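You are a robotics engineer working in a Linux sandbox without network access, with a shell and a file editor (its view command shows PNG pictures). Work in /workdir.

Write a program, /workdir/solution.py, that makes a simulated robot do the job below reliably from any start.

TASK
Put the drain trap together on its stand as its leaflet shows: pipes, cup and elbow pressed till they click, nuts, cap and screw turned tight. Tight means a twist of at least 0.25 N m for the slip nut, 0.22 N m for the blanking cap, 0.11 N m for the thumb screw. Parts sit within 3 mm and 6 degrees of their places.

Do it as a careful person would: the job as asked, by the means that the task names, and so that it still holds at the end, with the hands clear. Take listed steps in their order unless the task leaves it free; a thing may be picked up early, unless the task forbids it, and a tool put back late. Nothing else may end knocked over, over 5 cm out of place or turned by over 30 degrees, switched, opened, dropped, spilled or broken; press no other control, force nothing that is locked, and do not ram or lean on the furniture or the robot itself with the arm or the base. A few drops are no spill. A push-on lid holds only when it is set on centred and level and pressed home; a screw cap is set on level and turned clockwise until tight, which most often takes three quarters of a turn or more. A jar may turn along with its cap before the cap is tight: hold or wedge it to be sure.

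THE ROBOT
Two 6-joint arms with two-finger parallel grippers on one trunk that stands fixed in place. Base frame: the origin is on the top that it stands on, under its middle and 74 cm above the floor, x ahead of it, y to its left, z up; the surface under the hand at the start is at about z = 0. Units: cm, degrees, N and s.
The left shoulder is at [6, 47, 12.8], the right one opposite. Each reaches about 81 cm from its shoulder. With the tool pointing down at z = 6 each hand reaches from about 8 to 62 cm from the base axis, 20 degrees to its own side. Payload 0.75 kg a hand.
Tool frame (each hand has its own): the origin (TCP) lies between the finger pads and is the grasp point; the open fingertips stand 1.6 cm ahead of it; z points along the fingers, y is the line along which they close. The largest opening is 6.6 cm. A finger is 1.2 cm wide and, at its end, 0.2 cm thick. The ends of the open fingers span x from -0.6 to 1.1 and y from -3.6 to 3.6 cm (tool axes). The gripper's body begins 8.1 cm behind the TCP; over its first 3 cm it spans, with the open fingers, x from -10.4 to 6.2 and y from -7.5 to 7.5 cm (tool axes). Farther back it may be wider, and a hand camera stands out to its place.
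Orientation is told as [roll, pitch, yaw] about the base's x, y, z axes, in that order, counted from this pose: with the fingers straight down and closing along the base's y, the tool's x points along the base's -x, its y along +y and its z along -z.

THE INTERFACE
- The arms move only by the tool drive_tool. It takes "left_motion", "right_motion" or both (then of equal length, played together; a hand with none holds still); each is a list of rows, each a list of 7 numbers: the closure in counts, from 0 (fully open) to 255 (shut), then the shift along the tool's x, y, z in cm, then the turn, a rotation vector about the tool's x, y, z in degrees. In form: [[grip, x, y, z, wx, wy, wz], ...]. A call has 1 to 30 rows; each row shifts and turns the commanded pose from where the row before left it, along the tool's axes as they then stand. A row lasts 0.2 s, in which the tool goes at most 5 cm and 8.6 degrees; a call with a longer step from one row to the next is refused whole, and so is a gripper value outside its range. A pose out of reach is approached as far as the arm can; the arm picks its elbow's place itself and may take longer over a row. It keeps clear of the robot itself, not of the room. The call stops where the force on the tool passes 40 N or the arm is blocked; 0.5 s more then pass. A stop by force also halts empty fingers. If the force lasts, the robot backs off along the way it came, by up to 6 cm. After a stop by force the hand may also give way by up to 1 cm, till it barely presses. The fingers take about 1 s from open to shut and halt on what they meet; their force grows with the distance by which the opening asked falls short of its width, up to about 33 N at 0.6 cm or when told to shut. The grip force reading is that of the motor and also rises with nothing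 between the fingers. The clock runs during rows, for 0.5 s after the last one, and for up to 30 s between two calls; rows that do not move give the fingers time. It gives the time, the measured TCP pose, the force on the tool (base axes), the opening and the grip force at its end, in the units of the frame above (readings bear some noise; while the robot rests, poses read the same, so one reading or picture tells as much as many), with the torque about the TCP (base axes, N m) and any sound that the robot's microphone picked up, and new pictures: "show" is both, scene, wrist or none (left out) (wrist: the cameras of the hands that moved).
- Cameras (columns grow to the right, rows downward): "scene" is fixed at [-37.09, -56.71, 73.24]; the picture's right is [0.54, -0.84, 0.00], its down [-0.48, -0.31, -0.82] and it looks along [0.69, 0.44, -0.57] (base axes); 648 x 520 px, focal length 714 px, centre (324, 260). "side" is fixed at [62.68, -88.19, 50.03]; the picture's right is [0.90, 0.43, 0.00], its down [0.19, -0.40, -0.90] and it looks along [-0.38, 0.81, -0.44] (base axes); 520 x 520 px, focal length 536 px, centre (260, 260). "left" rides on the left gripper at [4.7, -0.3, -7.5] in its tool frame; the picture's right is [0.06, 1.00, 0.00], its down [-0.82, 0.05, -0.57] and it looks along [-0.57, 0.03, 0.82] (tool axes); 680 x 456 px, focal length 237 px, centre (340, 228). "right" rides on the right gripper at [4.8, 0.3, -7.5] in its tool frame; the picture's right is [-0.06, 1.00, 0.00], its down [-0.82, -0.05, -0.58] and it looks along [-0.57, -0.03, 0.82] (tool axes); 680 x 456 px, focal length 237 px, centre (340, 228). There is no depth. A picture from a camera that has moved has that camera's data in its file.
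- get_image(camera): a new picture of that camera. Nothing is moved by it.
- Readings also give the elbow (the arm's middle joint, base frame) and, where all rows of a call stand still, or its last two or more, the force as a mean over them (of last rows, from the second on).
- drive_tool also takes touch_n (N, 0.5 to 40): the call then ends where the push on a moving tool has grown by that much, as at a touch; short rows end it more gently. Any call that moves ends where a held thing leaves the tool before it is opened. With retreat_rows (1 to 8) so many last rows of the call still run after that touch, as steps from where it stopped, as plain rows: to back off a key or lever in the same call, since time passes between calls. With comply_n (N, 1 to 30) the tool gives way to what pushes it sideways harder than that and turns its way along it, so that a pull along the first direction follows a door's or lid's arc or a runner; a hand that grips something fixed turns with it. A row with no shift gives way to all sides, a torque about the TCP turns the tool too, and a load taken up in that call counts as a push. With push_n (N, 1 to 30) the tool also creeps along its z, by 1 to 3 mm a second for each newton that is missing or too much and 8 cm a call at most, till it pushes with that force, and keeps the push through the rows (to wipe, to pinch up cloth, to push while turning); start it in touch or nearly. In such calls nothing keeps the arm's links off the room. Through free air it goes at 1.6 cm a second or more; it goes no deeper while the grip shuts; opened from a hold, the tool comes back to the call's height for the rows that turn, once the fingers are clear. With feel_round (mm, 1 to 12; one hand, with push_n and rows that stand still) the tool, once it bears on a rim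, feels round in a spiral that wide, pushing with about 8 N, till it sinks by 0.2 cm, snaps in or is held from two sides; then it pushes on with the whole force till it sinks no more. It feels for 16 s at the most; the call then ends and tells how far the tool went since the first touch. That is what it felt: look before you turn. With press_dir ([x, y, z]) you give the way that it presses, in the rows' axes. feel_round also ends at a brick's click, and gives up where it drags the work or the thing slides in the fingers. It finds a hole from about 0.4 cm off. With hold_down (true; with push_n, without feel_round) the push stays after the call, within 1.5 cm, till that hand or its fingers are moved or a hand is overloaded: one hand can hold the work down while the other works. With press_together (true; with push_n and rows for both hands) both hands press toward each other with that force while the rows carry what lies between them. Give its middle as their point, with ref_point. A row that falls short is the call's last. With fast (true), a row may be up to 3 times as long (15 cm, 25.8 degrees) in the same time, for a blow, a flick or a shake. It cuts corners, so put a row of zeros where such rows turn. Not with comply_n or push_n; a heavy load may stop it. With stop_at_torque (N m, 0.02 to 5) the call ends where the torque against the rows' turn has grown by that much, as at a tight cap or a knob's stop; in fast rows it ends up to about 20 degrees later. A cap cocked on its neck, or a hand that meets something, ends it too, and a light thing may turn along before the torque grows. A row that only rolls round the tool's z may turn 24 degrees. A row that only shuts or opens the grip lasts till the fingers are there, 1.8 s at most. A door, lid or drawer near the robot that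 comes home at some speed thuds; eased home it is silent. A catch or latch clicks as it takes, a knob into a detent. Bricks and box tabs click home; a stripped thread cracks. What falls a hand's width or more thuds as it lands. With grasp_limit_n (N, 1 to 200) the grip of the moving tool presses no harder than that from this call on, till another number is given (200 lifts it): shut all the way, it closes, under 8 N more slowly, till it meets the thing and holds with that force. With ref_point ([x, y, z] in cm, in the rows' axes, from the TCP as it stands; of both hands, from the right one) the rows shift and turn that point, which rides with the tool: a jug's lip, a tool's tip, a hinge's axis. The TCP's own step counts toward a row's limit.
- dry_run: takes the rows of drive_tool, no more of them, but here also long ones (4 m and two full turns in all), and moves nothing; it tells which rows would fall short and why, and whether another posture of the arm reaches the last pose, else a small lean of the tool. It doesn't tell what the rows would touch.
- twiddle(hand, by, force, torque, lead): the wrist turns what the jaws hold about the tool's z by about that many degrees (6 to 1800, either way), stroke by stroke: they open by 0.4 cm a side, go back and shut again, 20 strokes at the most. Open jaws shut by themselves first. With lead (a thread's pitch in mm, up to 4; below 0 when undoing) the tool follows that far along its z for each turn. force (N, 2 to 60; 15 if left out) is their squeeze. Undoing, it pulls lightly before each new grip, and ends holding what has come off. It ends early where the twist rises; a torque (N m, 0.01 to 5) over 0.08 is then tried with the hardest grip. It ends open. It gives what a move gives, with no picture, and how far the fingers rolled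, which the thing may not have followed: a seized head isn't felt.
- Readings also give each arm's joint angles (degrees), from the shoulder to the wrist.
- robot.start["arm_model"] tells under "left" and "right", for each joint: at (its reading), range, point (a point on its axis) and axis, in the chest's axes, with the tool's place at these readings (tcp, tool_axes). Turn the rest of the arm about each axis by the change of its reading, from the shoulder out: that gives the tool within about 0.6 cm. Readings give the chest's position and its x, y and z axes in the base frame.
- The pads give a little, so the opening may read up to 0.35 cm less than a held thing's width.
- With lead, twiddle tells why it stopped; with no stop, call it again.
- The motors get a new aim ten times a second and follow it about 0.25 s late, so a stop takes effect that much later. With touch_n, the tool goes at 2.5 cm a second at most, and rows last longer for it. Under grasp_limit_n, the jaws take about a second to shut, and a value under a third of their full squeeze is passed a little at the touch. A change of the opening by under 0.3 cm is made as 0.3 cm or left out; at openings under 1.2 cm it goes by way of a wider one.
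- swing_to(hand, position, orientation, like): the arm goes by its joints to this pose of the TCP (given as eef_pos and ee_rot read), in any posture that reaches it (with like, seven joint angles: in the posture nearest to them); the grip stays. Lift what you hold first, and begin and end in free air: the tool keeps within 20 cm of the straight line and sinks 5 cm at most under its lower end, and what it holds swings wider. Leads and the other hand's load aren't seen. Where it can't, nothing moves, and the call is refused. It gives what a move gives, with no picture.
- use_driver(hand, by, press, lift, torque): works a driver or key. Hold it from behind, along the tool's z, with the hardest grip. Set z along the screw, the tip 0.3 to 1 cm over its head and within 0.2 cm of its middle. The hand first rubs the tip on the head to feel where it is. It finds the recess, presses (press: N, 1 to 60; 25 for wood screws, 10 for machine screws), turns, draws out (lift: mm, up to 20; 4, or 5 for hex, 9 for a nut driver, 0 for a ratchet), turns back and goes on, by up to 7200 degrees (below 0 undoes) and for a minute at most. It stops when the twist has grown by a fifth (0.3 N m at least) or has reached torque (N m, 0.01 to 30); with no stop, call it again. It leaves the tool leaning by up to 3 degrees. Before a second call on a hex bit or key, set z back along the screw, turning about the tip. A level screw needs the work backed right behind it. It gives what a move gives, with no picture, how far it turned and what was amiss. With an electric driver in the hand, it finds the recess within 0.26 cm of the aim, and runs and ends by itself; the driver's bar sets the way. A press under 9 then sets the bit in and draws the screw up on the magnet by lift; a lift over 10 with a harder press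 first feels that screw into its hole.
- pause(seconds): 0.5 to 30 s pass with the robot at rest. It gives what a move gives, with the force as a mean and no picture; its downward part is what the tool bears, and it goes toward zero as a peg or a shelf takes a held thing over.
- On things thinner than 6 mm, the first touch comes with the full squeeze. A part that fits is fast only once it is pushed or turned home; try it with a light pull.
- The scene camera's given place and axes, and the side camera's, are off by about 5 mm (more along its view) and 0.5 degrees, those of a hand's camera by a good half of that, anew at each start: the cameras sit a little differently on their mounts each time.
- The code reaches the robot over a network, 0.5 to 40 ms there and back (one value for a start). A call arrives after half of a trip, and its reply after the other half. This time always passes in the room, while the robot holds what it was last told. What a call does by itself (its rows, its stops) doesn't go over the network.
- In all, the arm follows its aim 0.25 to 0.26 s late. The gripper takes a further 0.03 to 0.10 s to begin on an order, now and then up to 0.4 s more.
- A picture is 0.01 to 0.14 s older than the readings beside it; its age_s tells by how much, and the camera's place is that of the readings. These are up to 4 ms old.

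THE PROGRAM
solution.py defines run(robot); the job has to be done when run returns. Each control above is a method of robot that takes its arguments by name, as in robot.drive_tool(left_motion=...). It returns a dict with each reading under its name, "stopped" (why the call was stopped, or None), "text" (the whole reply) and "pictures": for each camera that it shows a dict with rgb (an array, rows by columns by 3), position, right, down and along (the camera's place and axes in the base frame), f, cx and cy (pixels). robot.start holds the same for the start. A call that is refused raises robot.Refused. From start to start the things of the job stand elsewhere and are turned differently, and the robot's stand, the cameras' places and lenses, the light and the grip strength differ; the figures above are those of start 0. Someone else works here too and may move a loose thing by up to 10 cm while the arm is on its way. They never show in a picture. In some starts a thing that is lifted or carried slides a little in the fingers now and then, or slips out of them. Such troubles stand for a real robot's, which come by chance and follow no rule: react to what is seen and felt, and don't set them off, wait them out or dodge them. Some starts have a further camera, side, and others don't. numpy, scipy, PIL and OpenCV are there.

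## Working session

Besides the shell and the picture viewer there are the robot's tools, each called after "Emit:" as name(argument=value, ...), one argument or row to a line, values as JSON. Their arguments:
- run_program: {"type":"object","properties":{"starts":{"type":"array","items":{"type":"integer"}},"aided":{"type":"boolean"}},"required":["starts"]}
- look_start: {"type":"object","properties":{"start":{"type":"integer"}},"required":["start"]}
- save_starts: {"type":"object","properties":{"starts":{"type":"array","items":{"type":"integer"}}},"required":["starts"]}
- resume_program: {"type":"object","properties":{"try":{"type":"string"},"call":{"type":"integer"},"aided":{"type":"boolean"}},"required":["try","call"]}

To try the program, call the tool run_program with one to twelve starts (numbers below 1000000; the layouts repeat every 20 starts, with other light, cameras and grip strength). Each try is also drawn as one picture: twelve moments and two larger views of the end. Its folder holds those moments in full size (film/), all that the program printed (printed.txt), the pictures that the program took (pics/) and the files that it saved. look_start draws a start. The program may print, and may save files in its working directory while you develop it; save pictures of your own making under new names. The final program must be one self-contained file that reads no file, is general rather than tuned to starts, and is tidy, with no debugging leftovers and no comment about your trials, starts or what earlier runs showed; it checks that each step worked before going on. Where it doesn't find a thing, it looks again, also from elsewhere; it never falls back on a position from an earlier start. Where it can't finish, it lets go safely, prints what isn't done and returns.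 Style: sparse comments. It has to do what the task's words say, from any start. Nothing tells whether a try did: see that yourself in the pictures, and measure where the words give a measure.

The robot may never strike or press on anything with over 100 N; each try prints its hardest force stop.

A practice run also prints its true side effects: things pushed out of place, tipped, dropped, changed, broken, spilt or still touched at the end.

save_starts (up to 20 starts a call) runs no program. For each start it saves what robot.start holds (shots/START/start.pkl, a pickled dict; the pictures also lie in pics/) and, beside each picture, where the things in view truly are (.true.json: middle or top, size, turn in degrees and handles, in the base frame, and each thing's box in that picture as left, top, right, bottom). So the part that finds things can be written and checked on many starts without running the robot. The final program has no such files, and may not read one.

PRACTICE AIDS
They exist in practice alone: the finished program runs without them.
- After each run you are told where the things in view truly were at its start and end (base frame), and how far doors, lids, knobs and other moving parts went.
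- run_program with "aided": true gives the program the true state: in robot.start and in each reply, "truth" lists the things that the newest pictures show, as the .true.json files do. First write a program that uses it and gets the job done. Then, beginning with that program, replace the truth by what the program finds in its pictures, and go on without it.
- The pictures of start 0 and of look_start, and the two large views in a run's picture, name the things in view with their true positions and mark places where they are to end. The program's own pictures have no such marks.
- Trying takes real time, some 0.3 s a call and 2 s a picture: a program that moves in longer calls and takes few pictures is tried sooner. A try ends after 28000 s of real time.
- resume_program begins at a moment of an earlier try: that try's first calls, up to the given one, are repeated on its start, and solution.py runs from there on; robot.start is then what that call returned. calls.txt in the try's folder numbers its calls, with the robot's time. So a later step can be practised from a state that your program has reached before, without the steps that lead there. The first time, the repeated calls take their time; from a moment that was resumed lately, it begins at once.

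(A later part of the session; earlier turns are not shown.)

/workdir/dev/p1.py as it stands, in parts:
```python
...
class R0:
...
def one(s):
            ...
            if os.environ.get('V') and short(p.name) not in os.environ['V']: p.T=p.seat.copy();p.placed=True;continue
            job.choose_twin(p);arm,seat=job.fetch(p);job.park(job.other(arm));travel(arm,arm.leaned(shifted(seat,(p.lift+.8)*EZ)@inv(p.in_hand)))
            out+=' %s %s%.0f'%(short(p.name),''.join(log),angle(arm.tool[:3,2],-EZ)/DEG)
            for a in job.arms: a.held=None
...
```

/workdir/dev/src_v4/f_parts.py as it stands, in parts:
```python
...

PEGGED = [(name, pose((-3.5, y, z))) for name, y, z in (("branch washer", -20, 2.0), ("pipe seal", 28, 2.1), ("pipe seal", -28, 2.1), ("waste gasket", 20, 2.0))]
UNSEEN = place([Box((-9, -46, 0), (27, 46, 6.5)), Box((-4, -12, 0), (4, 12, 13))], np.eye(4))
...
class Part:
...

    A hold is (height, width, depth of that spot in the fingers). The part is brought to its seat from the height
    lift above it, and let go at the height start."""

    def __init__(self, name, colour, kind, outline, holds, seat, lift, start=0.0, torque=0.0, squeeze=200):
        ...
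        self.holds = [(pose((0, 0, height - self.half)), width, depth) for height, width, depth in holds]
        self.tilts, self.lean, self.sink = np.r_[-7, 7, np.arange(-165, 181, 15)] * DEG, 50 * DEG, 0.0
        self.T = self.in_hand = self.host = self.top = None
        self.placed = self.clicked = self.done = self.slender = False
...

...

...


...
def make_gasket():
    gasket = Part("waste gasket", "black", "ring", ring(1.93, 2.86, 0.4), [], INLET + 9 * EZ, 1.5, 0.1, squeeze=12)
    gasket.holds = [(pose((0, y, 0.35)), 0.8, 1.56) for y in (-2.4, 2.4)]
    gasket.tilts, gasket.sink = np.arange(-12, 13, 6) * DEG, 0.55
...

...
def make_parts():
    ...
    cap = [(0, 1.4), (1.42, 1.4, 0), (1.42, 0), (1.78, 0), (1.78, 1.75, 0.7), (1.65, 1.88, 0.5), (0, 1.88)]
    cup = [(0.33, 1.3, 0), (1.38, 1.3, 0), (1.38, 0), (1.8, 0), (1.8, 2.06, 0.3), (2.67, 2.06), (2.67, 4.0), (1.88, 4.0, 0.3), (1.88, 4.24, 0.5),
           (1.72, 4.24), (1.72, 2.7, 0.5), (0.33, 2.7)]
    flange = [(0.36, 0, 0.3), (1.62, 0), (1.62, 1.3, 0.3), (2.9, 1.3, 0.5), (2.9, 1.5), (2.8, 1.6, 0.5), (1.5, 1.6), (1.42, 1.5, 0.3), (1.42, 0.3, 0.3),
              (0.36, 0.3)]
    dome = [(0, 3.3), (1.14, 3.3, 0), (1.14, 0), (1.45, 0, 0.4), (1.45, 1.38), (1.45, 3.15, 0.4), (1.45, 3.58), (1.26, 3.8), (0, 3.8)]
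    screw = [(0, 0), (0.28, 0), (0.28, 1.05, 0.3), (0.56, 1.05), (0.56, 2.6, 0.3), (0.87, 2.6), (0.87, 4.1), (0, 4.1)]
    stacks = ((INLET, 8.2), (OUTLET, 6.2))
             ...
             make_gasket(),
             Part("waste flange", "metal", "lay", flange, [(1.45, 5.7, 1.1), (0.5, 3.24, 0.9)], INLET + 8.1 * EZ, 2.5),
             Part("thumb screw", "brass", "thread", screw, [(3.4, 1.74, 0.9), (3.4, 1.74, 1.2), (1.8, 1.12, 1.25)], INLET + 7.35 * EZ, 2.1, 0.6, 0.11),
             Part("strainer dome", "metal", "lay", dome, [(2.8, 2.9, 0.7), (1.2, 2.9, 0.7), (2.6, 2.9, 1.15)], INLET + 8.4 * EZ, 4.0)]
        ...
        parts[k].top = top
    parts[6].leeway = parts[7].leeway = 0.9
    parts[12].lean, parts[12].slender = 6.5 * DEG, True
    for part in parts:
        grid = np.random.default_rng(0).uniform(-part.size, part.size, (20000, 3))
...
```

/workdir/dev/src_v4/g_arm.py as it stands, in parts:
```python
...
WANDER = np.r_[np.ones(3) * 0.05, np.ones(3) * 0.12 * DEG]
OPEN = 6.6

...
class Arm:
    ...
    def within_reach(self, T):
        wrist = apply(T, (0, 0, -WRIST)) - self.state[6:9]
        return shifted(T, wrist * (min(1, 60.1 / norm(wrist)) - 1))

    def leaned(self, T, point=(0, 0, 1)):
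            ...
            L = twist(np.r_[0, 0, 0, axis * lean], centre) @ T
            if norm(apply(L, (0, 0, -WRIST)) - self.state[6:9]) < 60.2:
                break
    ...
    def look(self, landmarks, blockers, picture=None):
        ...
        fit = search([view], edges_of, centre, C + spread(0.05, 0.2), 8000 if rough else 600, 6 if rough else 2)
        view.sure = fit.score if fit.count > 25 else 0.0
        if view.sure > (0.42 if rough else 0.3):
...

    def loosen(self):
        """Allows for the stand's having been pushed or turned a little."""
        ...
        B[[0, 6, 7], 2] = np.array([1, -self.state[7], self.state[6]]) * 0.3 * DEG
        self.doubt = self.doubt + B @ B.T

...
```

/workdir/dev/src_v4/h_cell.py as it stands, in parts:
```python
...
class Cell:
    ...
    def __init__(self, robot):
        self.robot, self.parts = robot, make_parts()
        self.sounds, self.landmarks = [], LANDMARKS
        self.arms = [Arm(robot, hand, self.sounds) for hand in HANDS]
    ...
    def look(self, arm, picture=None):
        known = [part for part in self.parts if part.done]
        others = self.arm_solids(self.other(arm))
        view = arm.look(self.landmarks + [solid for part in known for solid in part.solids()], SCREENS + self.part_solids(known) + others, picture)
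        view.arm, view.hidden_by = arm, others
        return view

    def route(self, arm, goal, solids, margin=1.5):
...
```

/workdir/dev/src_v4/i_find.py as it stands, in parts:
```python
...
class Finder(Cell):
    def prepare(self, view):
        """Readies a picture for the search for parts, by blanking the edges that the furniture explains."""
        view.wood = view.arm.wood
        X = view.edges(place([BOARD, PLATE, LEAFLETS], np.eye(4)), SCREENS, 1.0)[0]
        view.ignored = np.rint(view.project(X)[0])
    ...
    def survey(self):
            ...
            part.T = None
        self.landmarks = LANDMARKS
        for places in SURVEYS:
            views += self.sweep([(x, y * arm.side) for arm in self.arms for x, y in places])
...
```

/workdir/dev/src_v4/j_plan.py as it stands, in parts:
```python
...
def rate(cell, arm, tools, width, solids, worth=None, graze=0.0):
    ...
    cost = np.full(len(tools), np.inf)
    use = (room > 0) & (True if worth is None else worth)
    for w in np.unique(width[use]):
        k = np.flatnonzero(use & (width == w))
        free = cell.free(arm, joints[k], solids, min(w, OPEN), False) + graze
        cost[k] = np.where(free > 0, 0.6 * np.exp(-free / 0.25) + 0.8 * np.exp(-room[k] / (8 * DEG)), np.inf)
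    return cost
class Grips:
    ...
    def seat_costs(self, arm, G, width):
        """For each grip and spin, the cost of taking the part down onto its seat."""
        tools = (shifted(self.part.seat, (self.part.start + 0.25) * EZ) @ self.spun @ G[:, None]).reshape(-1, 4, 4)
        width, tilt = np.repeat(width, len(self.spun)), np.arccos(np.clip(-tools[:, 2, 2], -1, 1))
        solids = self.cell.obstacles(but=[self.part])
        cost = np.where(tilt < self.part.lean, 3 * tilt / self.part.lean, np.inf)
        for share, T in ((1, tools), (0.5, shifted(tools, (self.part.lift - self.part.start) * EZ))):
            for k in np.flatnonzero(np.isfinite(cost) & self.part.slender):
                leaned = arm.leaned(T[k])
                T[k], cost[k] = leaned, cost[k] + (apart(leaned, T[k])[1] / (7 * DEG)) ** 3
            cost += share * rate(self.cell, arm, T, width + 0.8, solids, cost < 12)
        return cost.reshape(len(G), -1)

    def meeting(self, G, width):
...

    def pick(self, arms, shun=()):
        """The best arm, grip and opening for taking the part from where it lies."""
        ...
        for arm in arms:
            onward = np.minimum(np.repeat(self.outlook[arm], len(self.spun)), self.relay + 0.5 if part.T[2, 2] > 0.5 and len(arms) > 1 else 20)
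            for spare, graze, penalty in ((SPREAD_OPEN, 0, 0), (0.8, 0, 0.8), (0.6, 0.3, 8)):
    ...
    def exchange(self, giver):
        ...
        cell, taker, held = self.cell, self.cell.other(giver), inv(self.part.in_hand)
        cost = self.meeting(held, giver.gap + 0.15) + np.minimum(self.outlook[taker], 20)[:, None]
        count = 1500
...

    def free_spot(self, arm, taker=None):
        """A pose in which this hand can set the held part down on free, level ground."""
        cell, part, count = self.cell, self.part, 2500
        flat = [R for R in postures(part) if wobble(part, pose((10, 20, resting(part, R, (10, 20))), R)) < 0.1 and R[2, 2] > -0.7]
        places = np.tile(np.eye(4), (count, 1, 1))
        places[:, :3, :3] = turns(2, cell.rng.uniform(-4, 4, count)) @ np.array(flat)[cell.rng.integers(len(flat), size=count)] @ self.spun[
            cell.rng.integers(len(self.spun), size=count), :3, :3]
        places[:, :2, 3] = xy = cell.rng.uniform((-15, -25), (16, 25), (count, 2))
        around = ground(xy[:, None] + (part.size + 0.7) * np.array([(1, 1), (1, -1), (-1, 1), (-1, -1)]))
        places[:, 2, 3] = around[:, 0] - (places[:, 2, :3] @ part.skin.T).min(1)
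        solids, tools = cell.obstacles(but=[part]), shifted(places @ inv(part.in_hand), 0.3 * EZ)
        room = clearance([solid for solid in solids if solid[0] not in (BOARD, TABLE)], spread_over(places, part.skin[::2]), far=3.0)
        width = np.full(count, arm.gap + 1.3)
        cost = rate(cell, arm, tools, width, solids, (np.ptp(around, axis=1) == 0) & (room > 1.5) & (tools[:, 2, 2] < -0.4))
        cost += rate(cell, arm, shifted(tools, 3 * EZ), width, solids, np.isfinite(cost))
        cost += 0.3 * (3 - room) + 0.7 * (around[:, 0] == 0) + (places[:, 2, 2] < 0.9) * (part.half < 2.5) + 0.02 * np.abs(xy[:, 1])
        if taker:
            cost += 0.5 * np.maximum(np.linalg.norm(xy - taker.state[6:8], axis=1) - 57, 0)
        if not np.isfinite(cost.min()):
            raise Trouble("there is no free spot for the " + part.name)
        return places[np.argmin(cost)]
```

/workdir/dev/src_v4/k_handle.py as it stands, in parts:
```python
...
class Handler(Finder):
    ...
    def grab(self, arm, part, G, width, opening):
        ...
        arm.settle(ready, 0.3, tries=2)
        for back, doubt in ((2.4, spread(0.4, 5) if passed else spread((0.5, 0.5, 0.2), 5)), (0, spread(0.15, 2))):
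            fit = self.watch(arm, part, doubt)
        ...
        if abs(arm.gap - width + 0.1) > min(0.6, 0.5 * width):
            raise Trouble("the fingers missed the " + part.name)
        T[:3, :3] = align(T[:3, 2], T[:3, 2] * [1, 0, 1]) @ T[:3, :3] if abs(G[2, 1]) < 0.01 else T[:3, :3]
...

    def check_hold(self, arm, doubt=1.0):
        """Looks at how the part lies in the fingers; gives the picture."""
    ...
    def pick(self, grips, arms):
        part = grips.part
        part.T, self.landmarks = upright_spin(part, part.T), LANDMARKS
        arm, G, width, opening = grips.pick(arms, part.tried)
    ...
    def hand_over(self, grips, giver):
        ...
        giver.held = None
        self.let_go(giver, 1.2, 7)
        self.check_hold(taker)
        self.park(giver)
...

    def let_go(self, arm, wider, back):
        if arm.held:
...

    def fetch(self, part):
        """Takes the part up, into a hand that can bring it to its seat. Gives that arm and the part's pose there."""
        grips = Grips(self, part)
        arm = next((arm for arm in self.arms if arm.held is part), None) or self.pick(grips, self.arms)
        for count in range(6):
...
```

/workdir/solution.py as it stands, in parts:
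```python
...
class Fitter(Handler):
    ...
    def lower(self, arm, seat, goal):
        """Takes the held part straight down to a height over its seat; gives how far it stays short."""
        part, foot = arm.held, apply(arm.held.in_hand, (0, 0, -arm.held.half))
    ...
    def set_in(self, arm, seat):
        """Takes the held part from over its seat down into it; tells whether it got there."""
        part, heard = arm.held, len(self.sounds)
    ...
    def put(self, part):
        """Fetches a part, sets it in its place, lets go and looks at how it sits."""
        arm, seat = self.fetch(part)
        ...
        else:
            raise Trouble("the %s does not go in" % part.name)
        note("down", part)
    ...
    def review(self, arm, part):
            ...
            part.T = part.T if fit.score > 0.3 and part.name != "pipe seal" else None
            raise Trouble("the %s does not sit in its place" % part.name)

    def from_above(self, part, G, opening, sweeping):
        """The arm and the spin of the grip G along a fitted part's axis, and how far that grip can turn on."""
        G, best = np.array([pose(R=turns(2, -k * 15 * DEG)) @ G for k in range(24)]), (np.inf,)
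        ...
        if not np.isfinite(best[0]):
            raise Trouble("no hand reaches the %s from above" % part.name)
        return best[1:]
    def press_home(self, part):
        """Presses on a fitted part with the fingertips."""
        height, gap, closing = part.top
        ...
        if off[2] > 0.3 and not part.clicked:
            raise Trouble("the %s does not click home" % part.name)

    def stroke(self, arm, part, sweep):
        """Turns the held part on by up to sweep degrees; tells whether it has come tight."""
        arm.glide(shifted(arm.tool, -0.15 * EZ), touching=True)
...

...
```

```bash
cd /workdir/dev; python3 - <<'E'
from ed import *
# ---- models
sub('f','''    cup = [(0.33, 1.3, 0), (1.38, 1.3, 0), (1.38, 0), (1.8, 0), (1.8, 2.06, 0.3), (2.67, 2.06), (2.67, 4.0), (1.88, 4.0, 0.3), (1.88, 4.24, 0.5),
           (1.72, 4.24), (1.72, 2.7, 0.5), (0.33, 2.7)]
    flange = [(0.36, 0, 0.3), (1.62, 0), (1.62, 1.3, 0.3), (2.9, 1.3, 0.5), (2.9, 1.5), (2.8, 1.6, 0.5), (1.5, 1.6), (1.42, 1.5, 0.3), (1.42, 0.3, 0.3),
              (0.36, 0.3)]
''','''    cup = [(0.34, 1.3, 0), (1.38, 1.3, 0), (1.38, 0), (1.79, 0), (1.79, 2.17, 0.3), (2.69, 2.17), (2.69, 4.0), (1.97, 4.0, 0.3), (2.0, 4.24, 0.5),
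           (1.83, 4.24), (1.83, 2.7, 0.5), (0.34, 2.7)]
    flange = [(0.42, 0, 0.3), (1.68, 0), (1.68, 1.3, 0.3), (2.87, 1.3, 0.5), (2.87, 1.6), (1.53, 1.6), (1.53, 0.35, 0.3), (0.42, 0.35)]
''')
sub('f','(0.28, 1.05, 0.3), (0.56, 1.05), (0.56, 2.6, 0.3), (0.87, 2.6), (0.87, 4.1)','(0.28, 1.08, 0.3), (0.6, 1.08), (0.6, 2.5, 0.3), (0.85, 2.5), (0.85, 4.1)')
sub('f','ring(1.93, 2.86, 0.4)','ring(2.06, 2.87, 0.4)')
sub('f','(pose((0, y, 0.35)), 0.8, 1.56) for y in (-2.4, 2.4)','(pose((0, y, 0.35)), 0.8, 1.56) for y in (-2.45, 2.45)')
sub('f','(0.5, 3.24, 0.9)]','(0.5, 3.36, 0.9)]')
sub('f','(1.8, 1.12, 1.25)]','(1.8, 1.2, 1.25)]')
sub('f','''    A hold is (height, width, depth of that spot in the fingers). The part is brought to its seat from the height
    lift above it, and let go at the height start."""''','''    A hold is (height, width, depth of that spot in the fingers). The part is brought to its seat from the height
    lift above it, would catch on a rim at the height rim, and is let go at the height start."""''')
sub('f','181, 15)] * DEG, 50 * DEG, 0.0','181, 15)] * DEG, 32 * DEG, 0.0')
sub('f','self.T = self.in_hand = self.host = self.top = None','self.T = self.in_hand = self.host = self.top = self.rim = None')
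sub('f','''    parts[6].leeway = parts[7].leeway = 0.9
    parts[12].lean, parts[12].slender = 6.5 * DEG, True
''','''    for k, rim in ((1, 2.0), (2, 2.0), (8, 1.2), (9, 1.2), (10, None), (11, 1.15), (12, 1.05), (13, 1.3)):
        parts[k].rim, parts[k].lean = rim, (7 if k == 12 else 17) * DEG
    parts[1].slender = parts[2].slender = parts[12].slender = True
    parts[6].leeway = parts[7].leeway = 0.9
''')
# ---- arm
sub('g','min(1, 60.1 / norm(wrist))','min(1, REACH / norm(wrist))')
sub('g','self.state[6:9]) < 60.2:','self.state[6:9]) < REACH:')
sub('g','OPEN = 6.6','OPEN, REACH = 6.6, 59.8')
sub('g','''    def loosen(self):''','''    def loosen(self, times=1):''')
sub('g','self.doubt = self.doubt + B @ B.T','self.doubt = self.doubt + times ** 2 * B @ B.T')
sub('g','        view.sure = fit.score if fit.count > 25 else 0.0','        view.picture, view.sure = picture, fit.score if fit.count > 25 else 0.0')
# ---- cell
sub('h','self.sounds, self.landmarks = [], LANDMARKS','self.sounds, self.landmarks, self.host = [], LANDMARKS, None')
sub('h','''        known = [part for part in self.parts if part.done]
        others = self.arm_solids(self.other(arm))
        view = arm.look(self.landmarks + [solid for part in known for solid in part.solids()], SCREENS + self.part_solids(known) + others, picture)
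        view.arm, view.hidden_by = arm, others
        return view
''','''        known = [part for part in self.parts if part.done or (part.placed and part is self.host)]
        others = self.arm_solids(self.other(arm))
        scene = self.landmarks + [solid for part in known for solid in part.solids()], SCREENS + self.part_solids(known) + others
        view = arm.look(*scene, picture)
        if 0 < view.sure < 0.35:
            before = arm.state, arm.doubt
            arm.loosen(5)
            again = arm.look(*scene, view.picture)
            if again.sure > max(view.sure + 0.12, 0.42):
                note("relocked", view.sure, again.sure, arm.state[6:9] - before[0][6:9])
                view = again
            else:
                arm.state, arm.doubt = before
        view.arm, view.hidden_by, view.wood = arm, others, arm.wood
        return view
''')
# ---- planner
sub('j','''    use = (room > 0) & (True if worth is None else worth)
''','''    stretch = np.maximum(np.linalg.norm(tools[:, :3, 3] - WRIST * tools[:, :3, 2] - arm.state[6:9], axis=1) - 57, 0)
    use = (room > 0) & (True if worth is None else worth)
''')
sub('j','0.8 * np.exp(-room[k] / (8 * DEG)), np.inf)','0.8 * np.exp(-room[k] / (8 * DEG)) + (stretch[k] / 2.2) ** 2, np.inf)')
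sub('j','''        tools = (shifted(self.part.seat, (self.part.start + 0.25) * EZ) @ self.spun @ G[:, None]).reshape(-1, 4, 4)
        width, tilt = np.repeat(width, len(self.spun)), np.arccos(np.clip(-tools[:, 2, 2], -1, 1))
        solids = self.cell.obstacles(but=[self.part])
        cost = np.where(tilt < self.part.lean, 3 * tilt / self.part.lean, np.inf)
        for share, T in ((1, tools), (0.5, shifted(tools, (self.part.lift - self.part.start) * EZ))):
            for k in np.flatnonzero(np.isfinite(cost) & self.part.slender):
                leaned = arm.leaned(T[k])
                T[k], cost[k] = leaned, cost[k] + (apart(leaned, T[k])[1] / (7 * DEG)) ** 3
            cost += share * rate(self.cell, arm, T, width + 0.8, solids, cost < 12)
        return cost.reshape(len(G), -1)
''','''        part, solids = self.part, self.cell.obstacles(but=[self.part])
        tools = (shifted(part.seat, (part.start + 0.25) * EZ) @ self.spun @ G[:, None]).reshape(-1, 4, 4)
        width, tilt = np.repeat(width, len(self.spun)), np.arccos(np.clip(-tools[:, 2, 2], -1, 1))
        cost = np.where(tilt < part.lean, 3.4 * tilt + 2.5 * (tilt / part.lean) ** 2, np.inf)
        if part.kind == "push":
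            cost += np.linalg.norm(spread_over(tools, 0.8 * EZ[None])[:, 0, :2] - part.seat[:2, 3], axis=1) ** 2
        if part.slender and part.torque:
            cost += 0.25 * (arm.inverse(tools)[:, 5] - LIMITS[5, 0])
        for share, T, lenient in ((1, tools, 5 * DEG), (0.5, shifted(tools, (part.lift - part.start) * EZ), 8 * DEG)):
            for k in np.flatnonzero(np.isfinite(cost)):
                leaned = arm.leaned(T[k])
                T[k], cost[k] = leaned, cost[k] + (apart(leaned, T[k])[1] / lenient) ** 2 * (1 if part.slender and part.torque else 3)
            cost += share * rate(self.cell, arm, T, width + 0.8, solids, cost < 14)
        return cost.reshape(len(G), -1)
''')
sub('j','part.T[2, 2] > 0.5 and len(arms) > 1 else 20)','part.T[2, 2] > 0.5 and len(arms) > 1 else 30)')
sub('j','np.minimum(self.outlook[taker], 20)','np.minimum(self.outlook[taker], 30)')
s=open('/workdir/src/j_plan.py').read();i=s.index('    def free_spot')
open('/workdir/src/j_plan.py','w').write(s[:i]+'''    def free_spot(self, arm, taker=None):
        """The tool pose in which this hand can set the held part down on free, level ground, and how the part will lie."""
        cell, part, count = self.cell, self.part, 3000
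        flat = [R for R in postures(part) if wobble(part, pose((10, 20, resting(part, R, (10, 20))), R)) < 0.1 and R[2, 2] > -0.7]
        rests = np.tile(np.eye(4), (count, 1, 1))
        rests[:, :3, :3] = turns(2, cell.rng.uniform(-4, 4, count)) @ np.array(flat)[cell.rng.integers(len(flat), size=count)] @ self.spun[
            cell.rng.integers(len(self.spun), size=count), :3, :3]
        rests[:, :2, 3] = xy = cell.rng.uniform((-15, -25), (16, 25), (count, 2))
        around = ground(xy[:, None] + (part.size + 0.7) * np.array([(1, 1), (1, -1), (-1, 1), (-1, -1)]))
        places, lean, way = rests.copy(), cell.rng.choice([0, 0, 12, 25], count) * DEG, turns(2, cell.rng.uniform(-4, 4, count))
        places[:, :3, :3] = way @ turns(1, lean) @ np.swapaxes(way, 1, 2) @ rests[:, :3, :3]
        for T in (rests, places):
            T[:, 2, 3] = around[:, 0] - (T[:, 2, :3] @ part.skin.T).min(1)
        solids, tools = cell.obstacles(but=[part]), places @ inv(part.in_hand)
        drop = np.maximum(around[:, 0] - spread_over(tools, hand_balls(arm.gap + 1.3)[0])[:, :, 2].min(1), 0)
        tools = shifted(tools, drop[:, None] * EZ)
        room = clearance([solid for solid in solids if solid[0] not in (BOARD, TABLE)], spread_over(places, part.skin[::2]), far=3.0)
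        width, level = np.full(count, arm.gap + 1.3), np.ptp(around, axis=1) == 0
        cost = rate(cell, arm, shifted(tools, 0.3 * EZ), width, solids, level & (room > 1.2) & (drop < 1.5) & (tools[:, 2, 2] < -0.3))
        cost += rate(cell, arm, shifted(tools, 3 * EZ), width, solids, np.isfinite(cost)) + 3 * drop + 8 * lean + 2 * np.maximum(tools[:, 2, 2] + 0.7, 0)
        cost += 0.3 * (3 - room) + 0.7 * (around[:, 0] == 0) + (rests[:, 2, 2] < 0.9) * (part.half < 2.5) + 0.02 * np.abs(xy[:, 1])
        if taker:
            cost += 0.5 * np.maximum(np.linalg.norm(xy - taker.state[6:8], axis=1) - 55, 0)
        if not np.isfinite(cost.min()):
            raise Trouble("there is no free spot for the " + part.name)
        return tools[np.argmin(cost)], rests[np.argmin(cost)]
''')
# ---- handling
sub('k','''        for back, doubt in ((2.4, spread(0.4, 5) if passed else spread((0.5, 0.5, 0.2), 5)), (0, spread(0.15, 2))):''',
'''        first = spread(0.4, 5) if passed else spread((0.2, 0.2, 0.35), 2) if part.placed else spread((0.5, 0.5, 0.2), 5)
        for back, doubt in ((2.4, first), (0, spread(0.15, 2))):''')
s=open('/workdir/src/k_handle.py').read();i=s.index('    def check_hold');j=s.index('    def pick')
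open('/workdir/src/k_handle.py','w').write(s[:i]+'''    def check_hold(self, arm, trusting=False):
        """Measures how the part lies in the fingers, or with trusting only looks for a plain slide. Gives the picture."""
        part, view = arm.held, self.look(arm)
        T, R, scene = arm.tool @ part.in_hand, arm.tool[:3, :3], SCREENS + STAND + self.part_solids()
        edges_of, ring = edges_for(part.shapes, scene), part.kind == "ring"
        fit = search([view], edges_of, T, spread((0.2, 0.06, 0.2), (0.4, 1, 0.4) if ring else (1.5, 4, 1.5), R) * (0.04 if trusting else 1), 800, 3)
        slid = search([view], edges_of, T, spread((0.3, 0.1, 0.3), (3, 8, 3), R) if ring else spread((0.6, 0.1, 0.6), (4, 14, 4), R), 3000, 4)
        note("hold", arm.name, part.name, view, fit, untwist(inv(arm.tool) @ fit.T @ inv(part.in_hand), part.in_hand[:3, 3]), "wide", slid.score)
        if slid.score > fit.score + (0.13 if trusting else 0.08) and slid.count > 0.7 * fit.count:
            fit = slid
            note("slid", untwist(inv(arm.tool) @ fit.T @ inv(part.in_hand), part.in_hand[:3, 3]))
        elif trusting and fit.score > 0.25:
            return view
        if fit.score < 0.35 and not ring:
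            starts = [twist(np.r_[-back * R[:, 2], turn * DEG * R[:, 1]], apply(arm.tool, 0.9 * EZ)) @ T for turn in range(-40, 41, 20) for back in (0, 1.2)]
            fits = [fit] + [search([view], edges_of, start, spread((0.4, 0.1, 0.4), (3, 8, 3), R), 800, 2) for start in starts]
            merits = [evidence(part, other, view, scene) + 2 * (other is fit) for other in fits]
            fit = fits[int(np.argmax(merits))]
            note("swung", np.array(merits), fit, untwist(inv(arm.tool) @ fit.T @ inv(part.in_hand), part.in_hand[:3, 3]))
        if fit.score > 0.25:
            part.in_hand = inv(arm.tool) @ fit.T
        return view

'''+s[j:])
sub('k','part.T, self.landmarks = upright_spin(part, part.T), LANDMARKS','part.T, self.landmarks, self.host = upright_spin(part, part.T), LANDMARKS, None')
sub('k','''        self.let_go(giver, 1.2, 7)
''','''        self.let_go(giver, part, 1.2, 7)
''')
s=open('/workdir/src/k_handle.py').read();i=s.index('    def let_go');j=s.index('    def fetch')
open('/workdir/src/k_handle.py','w').write(s[:i]+'''    def let_go(self, arm, part, wider, back):
        """Opens the fingers and draws them back, at least till they are clear of the part."""
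        arm.held, arm.opening = None, min(arm.gap + wider, OPEN)
        arm.fingers(arm.opening)
        tips = (apply(inv(arm.tool) @ part.T, part.skin) if part.T is not None else np.zeros((1, 3)))[:, 2].min()
        arm.glide(arm.leaned(arm.tool @ pose((0, 0, -min(max(back, 2.6 - tips), 9)))), 1.0, rest=1)

    def lay_down(self, grips, arm, taker=None):
        """Sets the held part down on a free spot, which the taker is to reach."""
        part, self.landmarks, self.host = arm.held, LANDMARKS, None
        self.park(self.other(arm))
        for _ in range(3):
            (T, rest), before = grips.free_spot(arm, taker), part.in_hand
            self.travel(arm, arm.leaned(shifted(T, 3 * EZ)))
            self.check_hold(arm)
            if alike(part, before, part.in_hand, 2):
                break
        arm.glide(T, 0.5, rest=2)
        part.T = rest
        self.let_go(arm, part, 1.2, 5.5)
        part.T = self.watch(arm, part, spread((0.4, 0.4, 0.1), 4)).T

'''+s[j:])
sub('k','''        grips = Grips(self, part)
        arm = next(''','''        arm = next(''')
sub('k','''    def fetch(self, part):
        """Takes the part up, into a hand that can bring it to its seat. Gives that arm and the part's pose there."""
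''','''    def fetch(self, grips):
        """Takes the part up, into a hand that can bring it to its seat. Gives that arm and the part's pose there."""
        part = grips.part
''')
sub('i','        view.wood = view.arm.wood\n','        view.wood = view.arm.wood\n')
sub('i','        self.landmarks = LANDMARKS\n','        self.landmarks, self.host = LANDMARKS, None\n')
E
cat > /workdir/src/l_fit.py <<'E'


# ---------------------------------------------------------------- fitting parts

PECKS = [np.zeros(3)] + [np.array([math.cos(a * DEG), math.sin(a * DEG), 0]) for a in (0, 180, 60, 240, 120, 300)]


class Fitter(Handler):
    def at_stand(self, arm):
        self.park(self.other(arm))
        self.landmarks, self.host = STAND, None
        arm.loosen()

    def height(self, arm):
        return (arm.tool @ arm.held.in_hand)[2, 3] - arm.held.seat[2, 3]

    def over(self, arm, seat, height):
        """The tool pose that has the held part at a height over its seat."""
        return arm.leaned(shifted(seat, height * EZ) @ inv(arm.held.in_hand), apply(arm.held.in_hand, -arm.held.half * EZ))

    def hover(self, arm, seat, height):
        arm.settle(self.over(arm, seat, height), 0.07, apply(arm.held.in_hand, -arm.held.half * EZ), (1, 1, 0.3))

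    def size_up(self, arm, seat):
        """Holds the part beside its seat, where the camera sees both whole; gives the seat as it is seen."""
        part, host = arm.held, arm.held.host
        self.at_stand(arm)
        ahead, far = unit((seat @ inv(part.in_hand))[:3, 0] * [1, 1, 0]), 2.4 + 0.5 * part.radius
        options = [(self.over(arm, shifted(seat, far * (side * cross(EZ, ahead) - back * ahead)), part.lift + up), 0.25 * up + 1.5 * (1 - back))
                   for side in (-1, 1) for back in (1, 0.3) for up in (0.5, 2, 4)]
        tools = np.array([T for T, _ in options])
        joints = arm.inverse(tools)
        cost = [extra + 6 * apart(T, seat @ inv(part.in_hand))[1] for T, extra in options] + 3 * np.exp(-self.free(arm, joints, self.obstacles(arm)) / 0.7)
        self.travel(arm, tools[np.argmin(cost + 20 * (arm.room(joints) < 0))])
        arm.glide(arm.tool, rest=1)
        view = self.check_hold(arm)
        if not host:
            return seat
        blockers = SCREENS + STAND + self.part_solids([host]) + part.solids(arm.tool @ part.in_hand)
        fit = search([view], edges_for(host.shapes, blockers), host.T, spread((0.12, 0.12, 0.04), 0.4), 600, 2, 3)
        note("host", host.name, view, fit, fit.T[:3, 3] - host.seat[:3, 3])
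        if fit.score > 0.3:
            host.T, self.host = pose(np.r_[fit.T[:2, 3], host.T[2, 3]], host.T[:3, :3]), host
        return shifted(seat, (host.T[:3, 3] - host.seat[:3, 3]) * [1, 1, 0] * (fit.score > 0.3))

    def aim_over(self, arm, seat):
        part = arm.held
        self.travel(arm, self.over(arm, seat, part.lift + 0.2))
        for count in range(3):
            self.check_hold(arm, True)
            off = norm((apply(arm.tool @ part.in_hand, -part.half * EZ) - seat[:3, 3])[:2])
            self.hover(arm, seat, part.lift - 0.5)
            if count and off < 0.12:
                break

    def lower(self, arm, seat, goal, caught=0.55):
        """Takes the held part straight down to a height over its seat; gives how far it stays short."""
        for height in np.linspace(self.height(arm), goal, int(abs(self.height(arm) - goal) / 0.7) + 2)[1:]:
            reply = arm.glide(self.over(arm, seat, height), 0.5, rest=2, touching=height < arm.held.lift - 0.9)
            note("down", height, (arm.tool @ arm.held.in_hand)[:3, 3] - seat[:3, 3], arm.force)
            if reply["stopped"] or self.height(arm) > height + caught:
                break
        return self.height(arm) - goal

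    def peck(self, arm, seat, depth, radius):
        """Tries places round the seat till the held part dips past the rim; gives the place where it did."""
        part = arm.held
        for way in PECKS:
            place = shifted(seat, radius * way)
            if way.any():
                arm.glide(shifted(arm.tool, 0.5 * EZ), 0.5, rest=1)
                self.hover(arm, place, part.rim + 0.4)
            if self.lower(arm, place, part.rim - depth) < 0.55 * depth:
                return place
        raise Trouble("the %s does not find its way in" % part.name)

    def press(self, arm, force, rows=12, **options):
        """Pushes straight down; tells whether something clicked."""
        heard = len(self.sounds)
        arm.send([[arm.grip] + [0] * 6] * rows, push_n=force, press_dir=(-arm.tool[2, :3]).tolist(), **options)
        note("pressed", force, options, self.height(arm) if arm.held else arm.tool[2, 3], arm.force)
        return "snap" in self.sounds[heard:]

    def push_in(self, arm, seat):
        """Presses the held part home, as hard as the fingers can without its sliding in them."""
        part, heard = arm.held, len(self.sounds)
        if part.slender:
            self.lower(arm, self.peck(arm, seat, 0.65, 0.2), 0.1)
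        elif self.lower(arm, seat, part.rim - 0.6) > 0.3:
            self.press(arm, 12, feel_round=3)
        for force, rows in ((16, 8), (19, 5), (22, 4)):
            if "snap" not in self.sounds[heard:] and -0.35 < self.height(arm) < part.rim - 0.25:
                self.press(arm, force, rows)
        part.clicked = "snap" in self.sounds[heard:]
        arm.loosen()
        return part.clicked or self.height(arm) < part.rim - 0.3

    def start_thread(self, arm, seat):
        """Sets the tip of the held screw into its hole and turns it till the thread holds it."""
        part = arm.held
        place = self.peck(arm, seat, 0.6, 0.14)
        before, sweep = self.height(arm), LIMITS[5, 1] - arm.q[5] - 8 * DEG
        note("!touch", part)
        path = [self.over(arm, place @ pose(R=turns(2, -a)), before - 0.25 - 0.03 * a) for a in np.arange(0, sweep, 8 * DEG)]
        reply = arm.follow(arm.inverse(np.array(path)), rest=2, touching=True, stop_at_torque=0.12)
        note("started", sweep / DEG, before, self.height(arm), arm.force, arm.twist)
        note("!started", part)
        return reply["stopped"] or self.height(arm) < part.rim - 0.45

    def set_in(self, arm, seat):
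        """Takes the held part from over its seat down into it; tells whether it got there."""
        part = arm.held
        if part.kind == "push":
            return self.push_in(arm, seat)
        if part.slender:
            return self.start_thread(arm, seat)
        goal = part.start - 0.1
        if part.sink:
            goal = part.start + 0.05 - part.half - apply(inv(part.in_hand), hand_balls(0)[0])[:, 2].min()
        for _ in range(2 if part.rim else 1):
            if self.lower(arm, seat, goal) > 0.4 and part.kind != "ring":
                self.press(arm, 8, feel_round=3)
                seat = shifted(seat, (apply(arm.tool @ part.in_hand, -part.half * EZ) - seat[:3, 3]) * [1, 1, 0])
        self.check_hold(arm, True)
        T = arm.tool @ part.in_hand
        off, tilt = norm(apply(T, -part.half * EZ)[:2] - part.seat[:2, 3]), angle(T[:3, 2], EZ)
        note("set", self.height(arm) - goal, off, tilt / DEG)
        return self.height(arm) - goal < part.leeway and off < 0.5 and tilt < 12 * DEG

    def put(self, part):
        """Fetches a part, sets it in its place, lets go and looks at how it sits."""
        grips = Grips(self, part)
        arm, seat = self.fetch(grips)
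        note("held", part)
        before = part.in_hand
        seat = self.size_up(arm, seat)
        if not alike(part, before, part.in_hand, 2) and np.isinf(grips.seat_costs(arm, inv(part.in_hand)[None], np.array([arm.gap + 0.1])).min()):
            raise Trouble("the %s has slid in the fingers" % part.name)
        self.aim_over(arm, seat)
        if not self.set_in(arm, seat):
            raise Trouble("the %s does not go in" % part.name)
        note("!down", part)
        arm.relax()
        part.T = shifted(seat, min(part.start, 1) * EZ)
        self.let_go(arm, part, 0.95 if part.sink else 1.2, part.lift - part.start + 2)
        if not self.review(part, self.look(arm)):
            raise Trouble("the %s does not sit in its place" % part.name)
        note("put", part)

    def spy(self, part, view, T):
        """Fits a part in a picture near a pose on the trap; fit.seen tells whether it is there."""
        scene = STAND + SCREENS + self.part_solids([part])
        edges_of = edges_for(part.shapes, scene + self.prepare(view).hidden_by)
        fits = [search([view], edges_of, T, spread((0.18, 0.18, 0.45), 3), 1500, 3)]
        if part.name == "pipe seal":
            shoulder = shifted(part.seat, (part.start - 1.4) * EZ)
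            hooked = [shoulder @ pose(R=turns(2, a) @ turns(1, tilt * DEG)) for a in np.arange(8) * math.pi / 4 for tilt in (8, 22)]
            fits = [refine([view], edges_of, start, spread(0.2, 5)) for start in hooked + [part.seat]]
        for fit in fits:
            fit.merit = evidence(part, fit, view, scene)
        fit = max(fits, key=lambda fit: fit.merit)
        fit.seen = fit.count > 20 and (fit.score > 0.3 and fit.merit > 2 or fit.score > 0.45 and part.colour not in VIVID and fit.merit > -4)
        note("spy", view.arm.name, part.name, view, fit, fit.merit, fit.T[:3, 3] - part.seat[:3, 3], angle(fit.T[:3, 2], EZ) / DEG)
        return fit

    def review(self, part, view=None):
        """Looks, if need be from several sides, whether a part is on its place, and notes what is found."""
        T, views, astray = shifted(part.seat, 0 if part.done else min(part.start, 1) * EZ), [], []
        T = T if part.T is None else pose(T[:3, 3], part.T[:3, :3] if len(part.spins) == 1 else None)
        part.T, part.placed = T, True
        for _ in range(3):
            views.append(view or self.sight(T[:3, 3], 13, (15, 40), views))
            fit, view = self.spy(part, views[-1], T), None
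            off, tilt = fit.T[:3, 3] - part.seat[:3, 3], angle(fit.T[:3, 2], EZ)
            high = 1.3 if part.torque else 0.45 if part.kind == "lay" else 0.9
            if fit.seen and (part.name == "pipe seal" or norm(off[:2]) < 0.5 + 0.2 * bool(part.sink) and off[2] < high and tilt < (25 if part.torque else 10) * DEG):
                part.T = fit.T
                return True
            astray += [fit.T] if fit.seen else []
            if len(astray) == 2:
                break
        part.T = astray[-1] if astray else None
        part.placed = part.clicked = part.done = False
        return False

    def from_above(self, part, G, opening, sweeping=False, spins=range(0, 360, 15)):
        """The arm and the spin of the grip G along a fitted part's axis, and how far that grip can turn on."""
        G, best = np.array([pose(R=turns(2, -a * DEG)) @ G for a in spins]), (np.inf,)
        solids = self.obstacles(but=[part] + self.above(part))
        for graze, arm in itertools.product((0, 0.3), self.arms):
            tools = [np.array([arm.leaned(T @ g) for g in G]) for T in (part.T, pose(part.seat[:3, 3], part.T[:3, :3]))]
            cost = np.maximum(*[rate(self, arm, T, np.full(len(G), opening), solids, None, graze) for T in tools])
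            cost += 20 * angle(tools[1][0, :3, 2], -part.T[:3, 2]) + 20 * graze
            roll = arm.inverse(tools[0])[:, 5]
            for first, n in itertools.product(range(len(G)), range(3, 18) if sweeping else (0,)):
                span = (first + np.arange(n + 1)) % len(G)
                value = cost[span].max() + 2.0 / max(n, 1)
                if roll[span[-1]] >= roll[first] and value < best[0]:
                    best = value, arm, G[first], n * 15
        if not np.isfinite(best[0]):
            raise Trouble("no hand reaches the %s from above" % part.name)
        return best[1:]

    def above(self, part):
        """The parts that lie on this one."""
        return [other for other in self.parts if other.placed and other.kind != "push" and other.seat[2, 3] > part.seat[2, 3] + 1
                and other.host and part in (other.host, other.host.host)]

    def come_down(self, arm, T, gap):
        """Brings the empty fingers to a pose on the trap from above."""
        self.at_stand(arm)
        arm.opening, arm.grip = gap, counts(gap)
        self.travel(arm, arm.leaned(shifted(T, 3.5 * EZ)))
        for back in (1.6, 0):
            self.look(arm)
            arm.settle(arm.leaned(shifted(T, back * EZ)), 0.08, 1.5 * EZ, (1, 1, 0.3))

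    def press_home(self, part):
        """Presses on a fitted part with the fingertips."""
        height, gap, closing = part.top
        height += 0.8 * bool(self.above(part) and not closing)
        part.T = pose(part.seat[:3, 3], part.seat[:3, :3])
        arm, G, _ = self.from_above(part, pose((0, 0, height - part.half + (2.0 if closing else 2.4)), DOWN) @ pose((-0.33, 0, 0)), gap + 0.3)
        self.come_down(arm, part.T @ G, gap)
        if closing:
            arm.fingers(0, 10)
        part.clicked = self.press(arm, 28)
        arm.relax()
        self.let_go(arm, part, 0.8 * closing, 4)
        arm.loosen()
        if not self.above(part) and not self.review(part, self.look(arm)) or not part.clicked and part.T[2, 3] - part.seat[2, 3] > 0.3:
            raise Trouble("the %s does not click home" % part.name)

    def centre(self, part):
        """Nudges a ring that lies off its middle, with a fingertip on either side of it."""
        for count in range(4):
            off = (part.T[:3, 3] - part.host.T[:3, 3]) * [1, 1, 0]
            note("centre", off, part)
            if norm(off) < 0.15 + 0.03 * count and angle(part.T[:3, 2], EZ) < 4.5 * DEG:
                return
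            part.T = pose(part.T[:3, 3], turns(2, math.atan2(-off[0], off[1])))
            arm, G, _ = self.from_above(part, pose((0, 0, part.seat[2, 3] - part.T[2, 3] + 1.05), DOWN) @ pose((-0.33, 0, 0)), OPEN, spins=(0, 180))
            self.come_down(arm, shifted(part.T @ G, -0.3 * off), OPEN)
            arm.settle(arm.leaned(shifted(part.T @ G, -off)), 0.07, 1.5 * EZ, (1, 1, 0.3))
            arm.fingers(0, 4)
            note("caliper", arm.gap)
            self.let_go(arm, part, 1.2, 4)
            if not self.review(part, self.look(arm)):
                break
        raise Trouble("the %s does not lie in the middle" % part.name)

    def stroke(self, arm, part, sweep):
        """Turns the held part on by up to sweep degrees; tells whether it has come tight."""
        arm.glide(shifted(arm.tool, -0.15 * EZ), touching=True)
        start, below = arm.q[5], self.height(arm)
        reply = arm.roll(max(sweep, 6), 12 if below > 0.45 else 6, stop_at_torque=0.07 + 0.3 * part.torque)
        note("stroke", (arm.q[5] - start) / DEG, self.height(arm), arm.force, arm.twist)
        twists = []
        while reply["stopped"] and len(twists) < 14 and arm.room(arm.joints) > -3 * DEG:
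            arm.roll(*[1.5 if max(twists, default=0) < 0.8 * part.torque else 0.7] * 2)
            twists.append(arm.twist)
            if len(twists) > 1 and sum(twists[-2:]) / 2 > 1.25 * part.torque + 0.06:
                break
        note("snug", np.array(twists))
        arm.relax()
        return len(twists) > 1 and sum(twists[-2:]) / 2 > 1.25 * part.torque + 0.06

    def tighten(self, part):
        F, width, depth = part.holds[0]
        part.T, opening = shifted(part.seat, np.clip(part.T[:3, 3] - part.seat[:3, 3], (-0.2, -0.2, 0), (0.2, 0.2, 1.3))), min(width + 1.3, OPEN)
        arm, G, sweep = self.from_above(part, F @ pose((0, 0, depth), DOWN), opening, True)
        self.at_stand(arm)
        self.grab(arm, part, G, width, opening)
        for _ in range(int(2400 / sweep) + 3):
            start = arm.q[5]
            tight = self.stroke(arm, part, sweep)
            part.T, arm.held = pose((arm.tool @ part.in_hand)[:3, 3]), None
            arm.fingers(min(arm.gap + 1.1, OPEN))
            if tight:
                break
            arm.roll((start - arm.aim[5]) / DEG, 20)
            arm.loosen()
            fit = self.watch(arm, part, spread(0.15, 1.5))
            part.T = pose(fit.T[:3, 3]) if fit.score > 0.2 else part.T
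            note("turning", part)
            arm.settle(arm.leaned(part.T @ G), 0.15, tries=3)
            arm.relax()
            arm.fingers(0)
            if abs(arm.gap - width) > 0.6:
                raise Trouble("the fingers missed the " + part.name)
            arm.hold(part, inv(arm.tool) @ part.T)
        self.let_go(arm, part, 0, part.lift + 1)
        arm.loosen()
        seated = self.review(part, self.look(arm))
        note("tight", part)
        if not tight or not seated or part.T[2, 3] - part.seat[2, 3] > 0.45:
            raise Trouble("the %s does not come down tight" % part.name)
E
cat > /workdir/src/m_job.py <<'E'


# ---------------------------------------------------------------- the job

class Job(Fitter):
    def steps(self):
        """The leaflet's order. Both nuts go on before either is turned, as they take the seals down."""
        washer, long_pipe, short_pipe, cap, seal, other_seal, nut, other_nut, cup, elbow, gasket, flange, screw, dome = self.parts
        return [(self.place, washer), (self.click, long_pipe), (self.click, short_pipe), (self.screw_on, cap), (self.place, seal),
                (self.place, other_seal), (self.place, nut), (self.place, other_nut), (self.screw_on, nut), (self.screw_on, other_nut),
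                (self.click, cup), (self.click, elbow), (self.lay_true, gasket), (self.place, flange), (self.screw_on, screw), (self.place, dome)]

    def stacks(self):
        return [[part for part in self.parts if norm((part.seat[:3, 3] - mouth)[:2]) < 1] for mouth in (BRANCH, INLET, OUTLET)]

    def empty_hands(self, but=None):
        for arm in self.arms:
            if arm.held and arm.held is not but:
                self.lay_down(Grips(self, arm.held), arm)

    def place(self, part):
        if part.placed:
            return
        if all(arm.held is not part for arm in self.arms):
            if part.T is None:
                self.survey()
            self.choose_twin(part)
            if part.T is None and self.review(part):
                return
            if part.T is None:
                raise Trouble("the %s is not to be found" % part.name)
        self.put(part)

    def choose_twin(self, part):
        """Of two like parts, the inlet gets the one that lies on its side."""
        for twin in self.parts:
            if twin.name == part.name and twin is not part and not twin.placed and twin.T is not None:
                if part.T is None or (twin.T[1, 3] - part.T[1, 3]) * (part.seat[1, 3] - twin.seat[1, 3]) > 0:
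                    part.T, twin.T = twin.T, part.T

    def click(self, part):
        self.place(part)
        if not part.clicked:
            self.press_home(part)
        part.T, part.done = pose(part.seat[:3, 3], turns(2, math.atan2(part.T[1, 0], part.T[0, 0]))), True

    def screw_on(self, part):
        self.place(part)
        self.tighten(part)
        part.T, part.done = part.seat.copy(), True

    def lay_true(self, part):
        self.place(part)
        self.centre(part)
        part.T, part.done = pose(np.r_[part.T[:2, 3], part.seat[2, 3]]), True

    def audit(self):
        """Looks whether the top part of each stack is still there; after a pop, the push fits are pressed again."""
        popped = "pop" in self.sounds
        self.sounds.clear()
        self.landmarks, self.host = STAND, None
        for stack in self.stacks():
            for part in reversed(stack):
                if part.placed:
                    T = part.T
                    if self.review(part):
                        part.T = T if part.done else part.T
                        break
            fitted = [part for part in stack if part.done and part.kind == "push"]
            if popped and fitted:
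                fitted[-1].clicked = fitted[-1].done = False

    def recover(self, count):
        for arm in sorted(self.arms, key=lambda arm: bool(arm.held)):
            self.withdraw(arm)
        if count % 3 == 0:
            self.empty_hands()
            self.sounds.append("doubt")

    def work(self):
        """Always takes the first step that is still open, and tries it again where it fails."""
        failures, failed = {part: 0 for part in self.parts}, None
        while True:
            part = failed
            try:
                if failed:
                    self.recover(failures[failed])
                if set(self.sounds) - {"snap"}:
                    self.audit()
                step, part = next(((step, part) for step, part in self.steps() if not (part.placed if step == self.place else part.done)), (None, None))
                if not step:
                    return
                self.empty_hands(but=part)
                step(part)
                note("step", part)
                failed = None
            except (Trouble, self.robot.Refused) as trouble:
                print("Trouble: %s." % trouble)
                failed = part or self.parts[-1]
                note("TROUBLE", str(trouble), failed)
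                failures[failed] += 1
                if failures[failed] > 10:
                    raise Trouble("the %s could not be fitted" % failed.name)
                if failures[failed] % 4 == 0 and not failed.placed:
                    failed.T = None

    def stand_clear(self):
        for arm in self.arms:
            try:
                self.withdraw(arm)
                if arm.held:
                    self.lay_down(Grips(self, arm.held), arm)
                self.park(arm)
            except (Trouble, self.robot.Refused) as trouble:
                print("While standing clear: %s." % trouble)


def run(robot):
    job = Job(robot)
    try:
        job.find_stand()
        job.work()
    except Trouble as trouble:
        print("Stopped: %s. Not done: %s." % (trouble, ", ".join(part.name for part in job.parts if not part.finished())))
    job.stand_clear()
E
cd /workdir/dev; python3 - <<'E'
s=open('p1.py').read()
s=s.replace("arm,seat=job.fetch(p);job.park(job.other(arm));travel(arm,arm.leaned(shifted(seat,(p.lift+.8)*EZ)@inv(p.in_hand)))","arm,seat=job.fetch(Grips(job,p));h=p.host;p.host=None;job.size_up(arm,seat);p.host=h;sl=apart(arm.tool,seat@inv(p.in_hand))[1]/DEG;up=job.height(arm)-p.lift;travel(arm,job.over(arm,seat,p.lift+.2));travel(arm,job.over(arm,seat,p.start+.3)) if 0 else goto(arm,job.over(arm,seat,p.start+.3))")
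s=s.replace("angle(arm.tool[:3,2],-EZ)/DEG)","angle(arm.tool[:3,2],-EZ)/DEG)+(' (s%.0f u%.0f)'%(sl,up) if sl>6 or up>1 else '')")
open('p1.py','w').write(s)
E
time python3 p1.py 0 1 2 3 4 5 6 7 8 9 10 11 12 13 14 15 16 17 18 19 2>&1 | cut -c1-330
```

```text
0: wash r0 long lr0 shor rlr0 cap l15/l90 seal l14 seal r7 nut l15/r255 nut r0/r210 cup lr0 elbo rlr0 gask l12 flan l15 scre lrl~rlr0 (s0 u2)/r255 dome rlr0 42s
1: wash r7 long lr0 shor rlr0 cap r7 (s0 u4)/l90 seal l14 seal r0 nut l15/r255 nut r0/r210 cup lr0 elbo rlr0 gask l~r6 flan r15 scre lr0 (s0 u2)/r255 dome r7 43s
2: wash r7 long lr0 shor rlr0 cap r~l7/l90 seal l14 seal r0 nut l15/r255 nut r7/r210 cup l~r0 elbo rlr7 gask l~r0 flan l~r7 scre rlr0 (s0 u2)/r255 dome r7 44s
3: wash r7 long lr0 shor lr0 cap r7 (s0 u4)/l90 seal l14 seal r0 nut l15/r255 nut r0/r210 cup l~rlr0 elbo rlr0 gask l~r0 flan l~r7 scre rlr0 (s0 u2)/r255 dome l~r7 45s
4: wash r7 long lr0 shor rlr0 cap r7 (s0 u4)/l90 seal l14 seal r0 nut l15/r255 nut r0/r210 cup l~r7 elbo rlr0 gask l~r0 flan l~r7 scre lr0 (s0 u2)/r255 dome rlr7 55s
5: wash r15 long lr7 shor rlr0 cap r15 (s0 u4)/l90 seal l7 seal r0 nut l7/l255 nut r0/r210 cup lr7 elbo rlr0 gask l6 flan r~l7 scre lr6/l255 dome r15 (s7 u0) 46s
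6: wash r~ !!no grip reaches the branch washer!! long lrl0 shor lr0 cap r~l0/l90 seal l0 seal r0 nut l7/l255 nut r0/r210 cup lrl0 elbo rl7 (s0 u2) gask l0 flan l0 scre lrl0 (s0 u2)/l255 dome r~l7 43s
7: wash r7 long lr0 shor lr0 cap r7 (s0 u4)/l90 seal l14 seal r0 nut l15/r255 nut r0/r210 cup l~r~r0 elbo rlr0 gask l~r0 flan r7 scre rlr0 (s0 u2)/r255 dome r7 47s
8: wash r7 long lr0 shor rlr0 cap r7 (s0 u4)/l90 seal l14 seal r0 nut l15/r255 nut r0/r210 cup l~r7 elbo rlr0 gask l~r0 flan r0 scre rlr0 (s0 u2)/r255 dome l~r7 47s
9: wash r7 long rlr0 shor rlr0 cap r7 (s0 u4)/l90 seal l14 seal r0 nut l15/r255 nut r0/r210 cup lr0 elbo rlr0 gask l~r0 flan l~r7 scre l~rlr0 (s0 u2)/r255 dome r7 44s
10: wash r~ !!no grip reaches the branch washer!! long lrl0 shor rl7 cap r~lrl0/l90 seal l0 seal r0 nut l7/l255 nut r0/r210 cup lrl0 elbo rlr0 gask l0 flan l0 scre lrl0 (s0 u2)/l255 dome l7 46s
11: wash r0 long lr0 shor rl !!the short pipe cannot be passed to the other hand!! cap r0 (s0 u2)/l90 seal l14 seal r7 nut l15/r255 nut r7/r210 cup l15 elbo rlr0 gask l12 flan l~r0 scre rlr0 (s0 u2)/r255 dome r7 40s
12: wash r7 long lr0 shor lr0 cap l7/l90 seal l14 seal r0 nut l15/r255 nut r0/r210 cup l~r7 elbo rlr0 gask l~r0 flan l~r7 scre lr0 (s0 u2)/r255 dome r7 49s
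13: wash r7 long lr0 shor rlr0 cap r15 (s0 u4)/l90 seal l14 seal r0 nut l15/r255 nut r0/r210 cup l~r0 elbo rlr0 gask l~r0 flan l~r7 scre rlr0 (s0 u2)/r255 dome r7 51s
14: wash r7 long lr0 shor rlr0 cap r7 (s0 u4)/l90 seal l14 seal r0 nut l15/r255 nut r0/r210 cup l~r7 elbo rlr0 gask l~r0 flan l~r7 scre rlr0 (s0 u2)/r255 dome r15 47s
15: wash r7 long rlr0 shor rlr0 cap r7 (s0 u4)/l90 seal l14 seal r0 nut l15/r255 nut r0/r210 cup l~r~r0 elbo rlr0 gask l~r0 flan l~r7 scre rlr0 (s0 u2)/r255 dome lr7 50s
16: wash r7 long lr0 shor lr0 cap r7 (s0 u4)/l90 seal l14 seal r0 nut l15 (s7 u0)/r255 nut r0/r210 cup l~r0 elbo rlr0 gask l~r0 flan l~r7 scre rlr0 (s0 u2)/r255 dome r7 45s
17: wash r7 long rlr0 shor lr0 cap r7 (s0 u4)/l90 seal l14 seal r0 nut l15/r255 nut r0/r210 cup l~r15 elbo rlr0 gask l~r0 flan l~r7 scre rlr0 (s0 u2)/r255 dome r7 49s
18: wash r~ !!no grip reaches the branch washer!! long lrl0 shor rl7 cap r~l7/l90 seal l0 seal r0 nut l0/l255 nut r7/r210 cup l0 elbo rl7 (s0 u2) gask l0 flan l7 scre rl0 (s0 u2)/l255 dome r~l7 43s
19: wash r~ !!no grip reaches the branch washer!! long lrl0 shor rl7 cap r~l7/l90 seal l0 seal r0 nut l0/l255 nut r7/r210 cup l0 elbo rl7 (s0 u2) gask l0 flan l0 scre rl0 (s0 u2)/l255 dome r~l7 37s
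real	7m39.993s
user	14m53.266s
sys	0m17.078s
```

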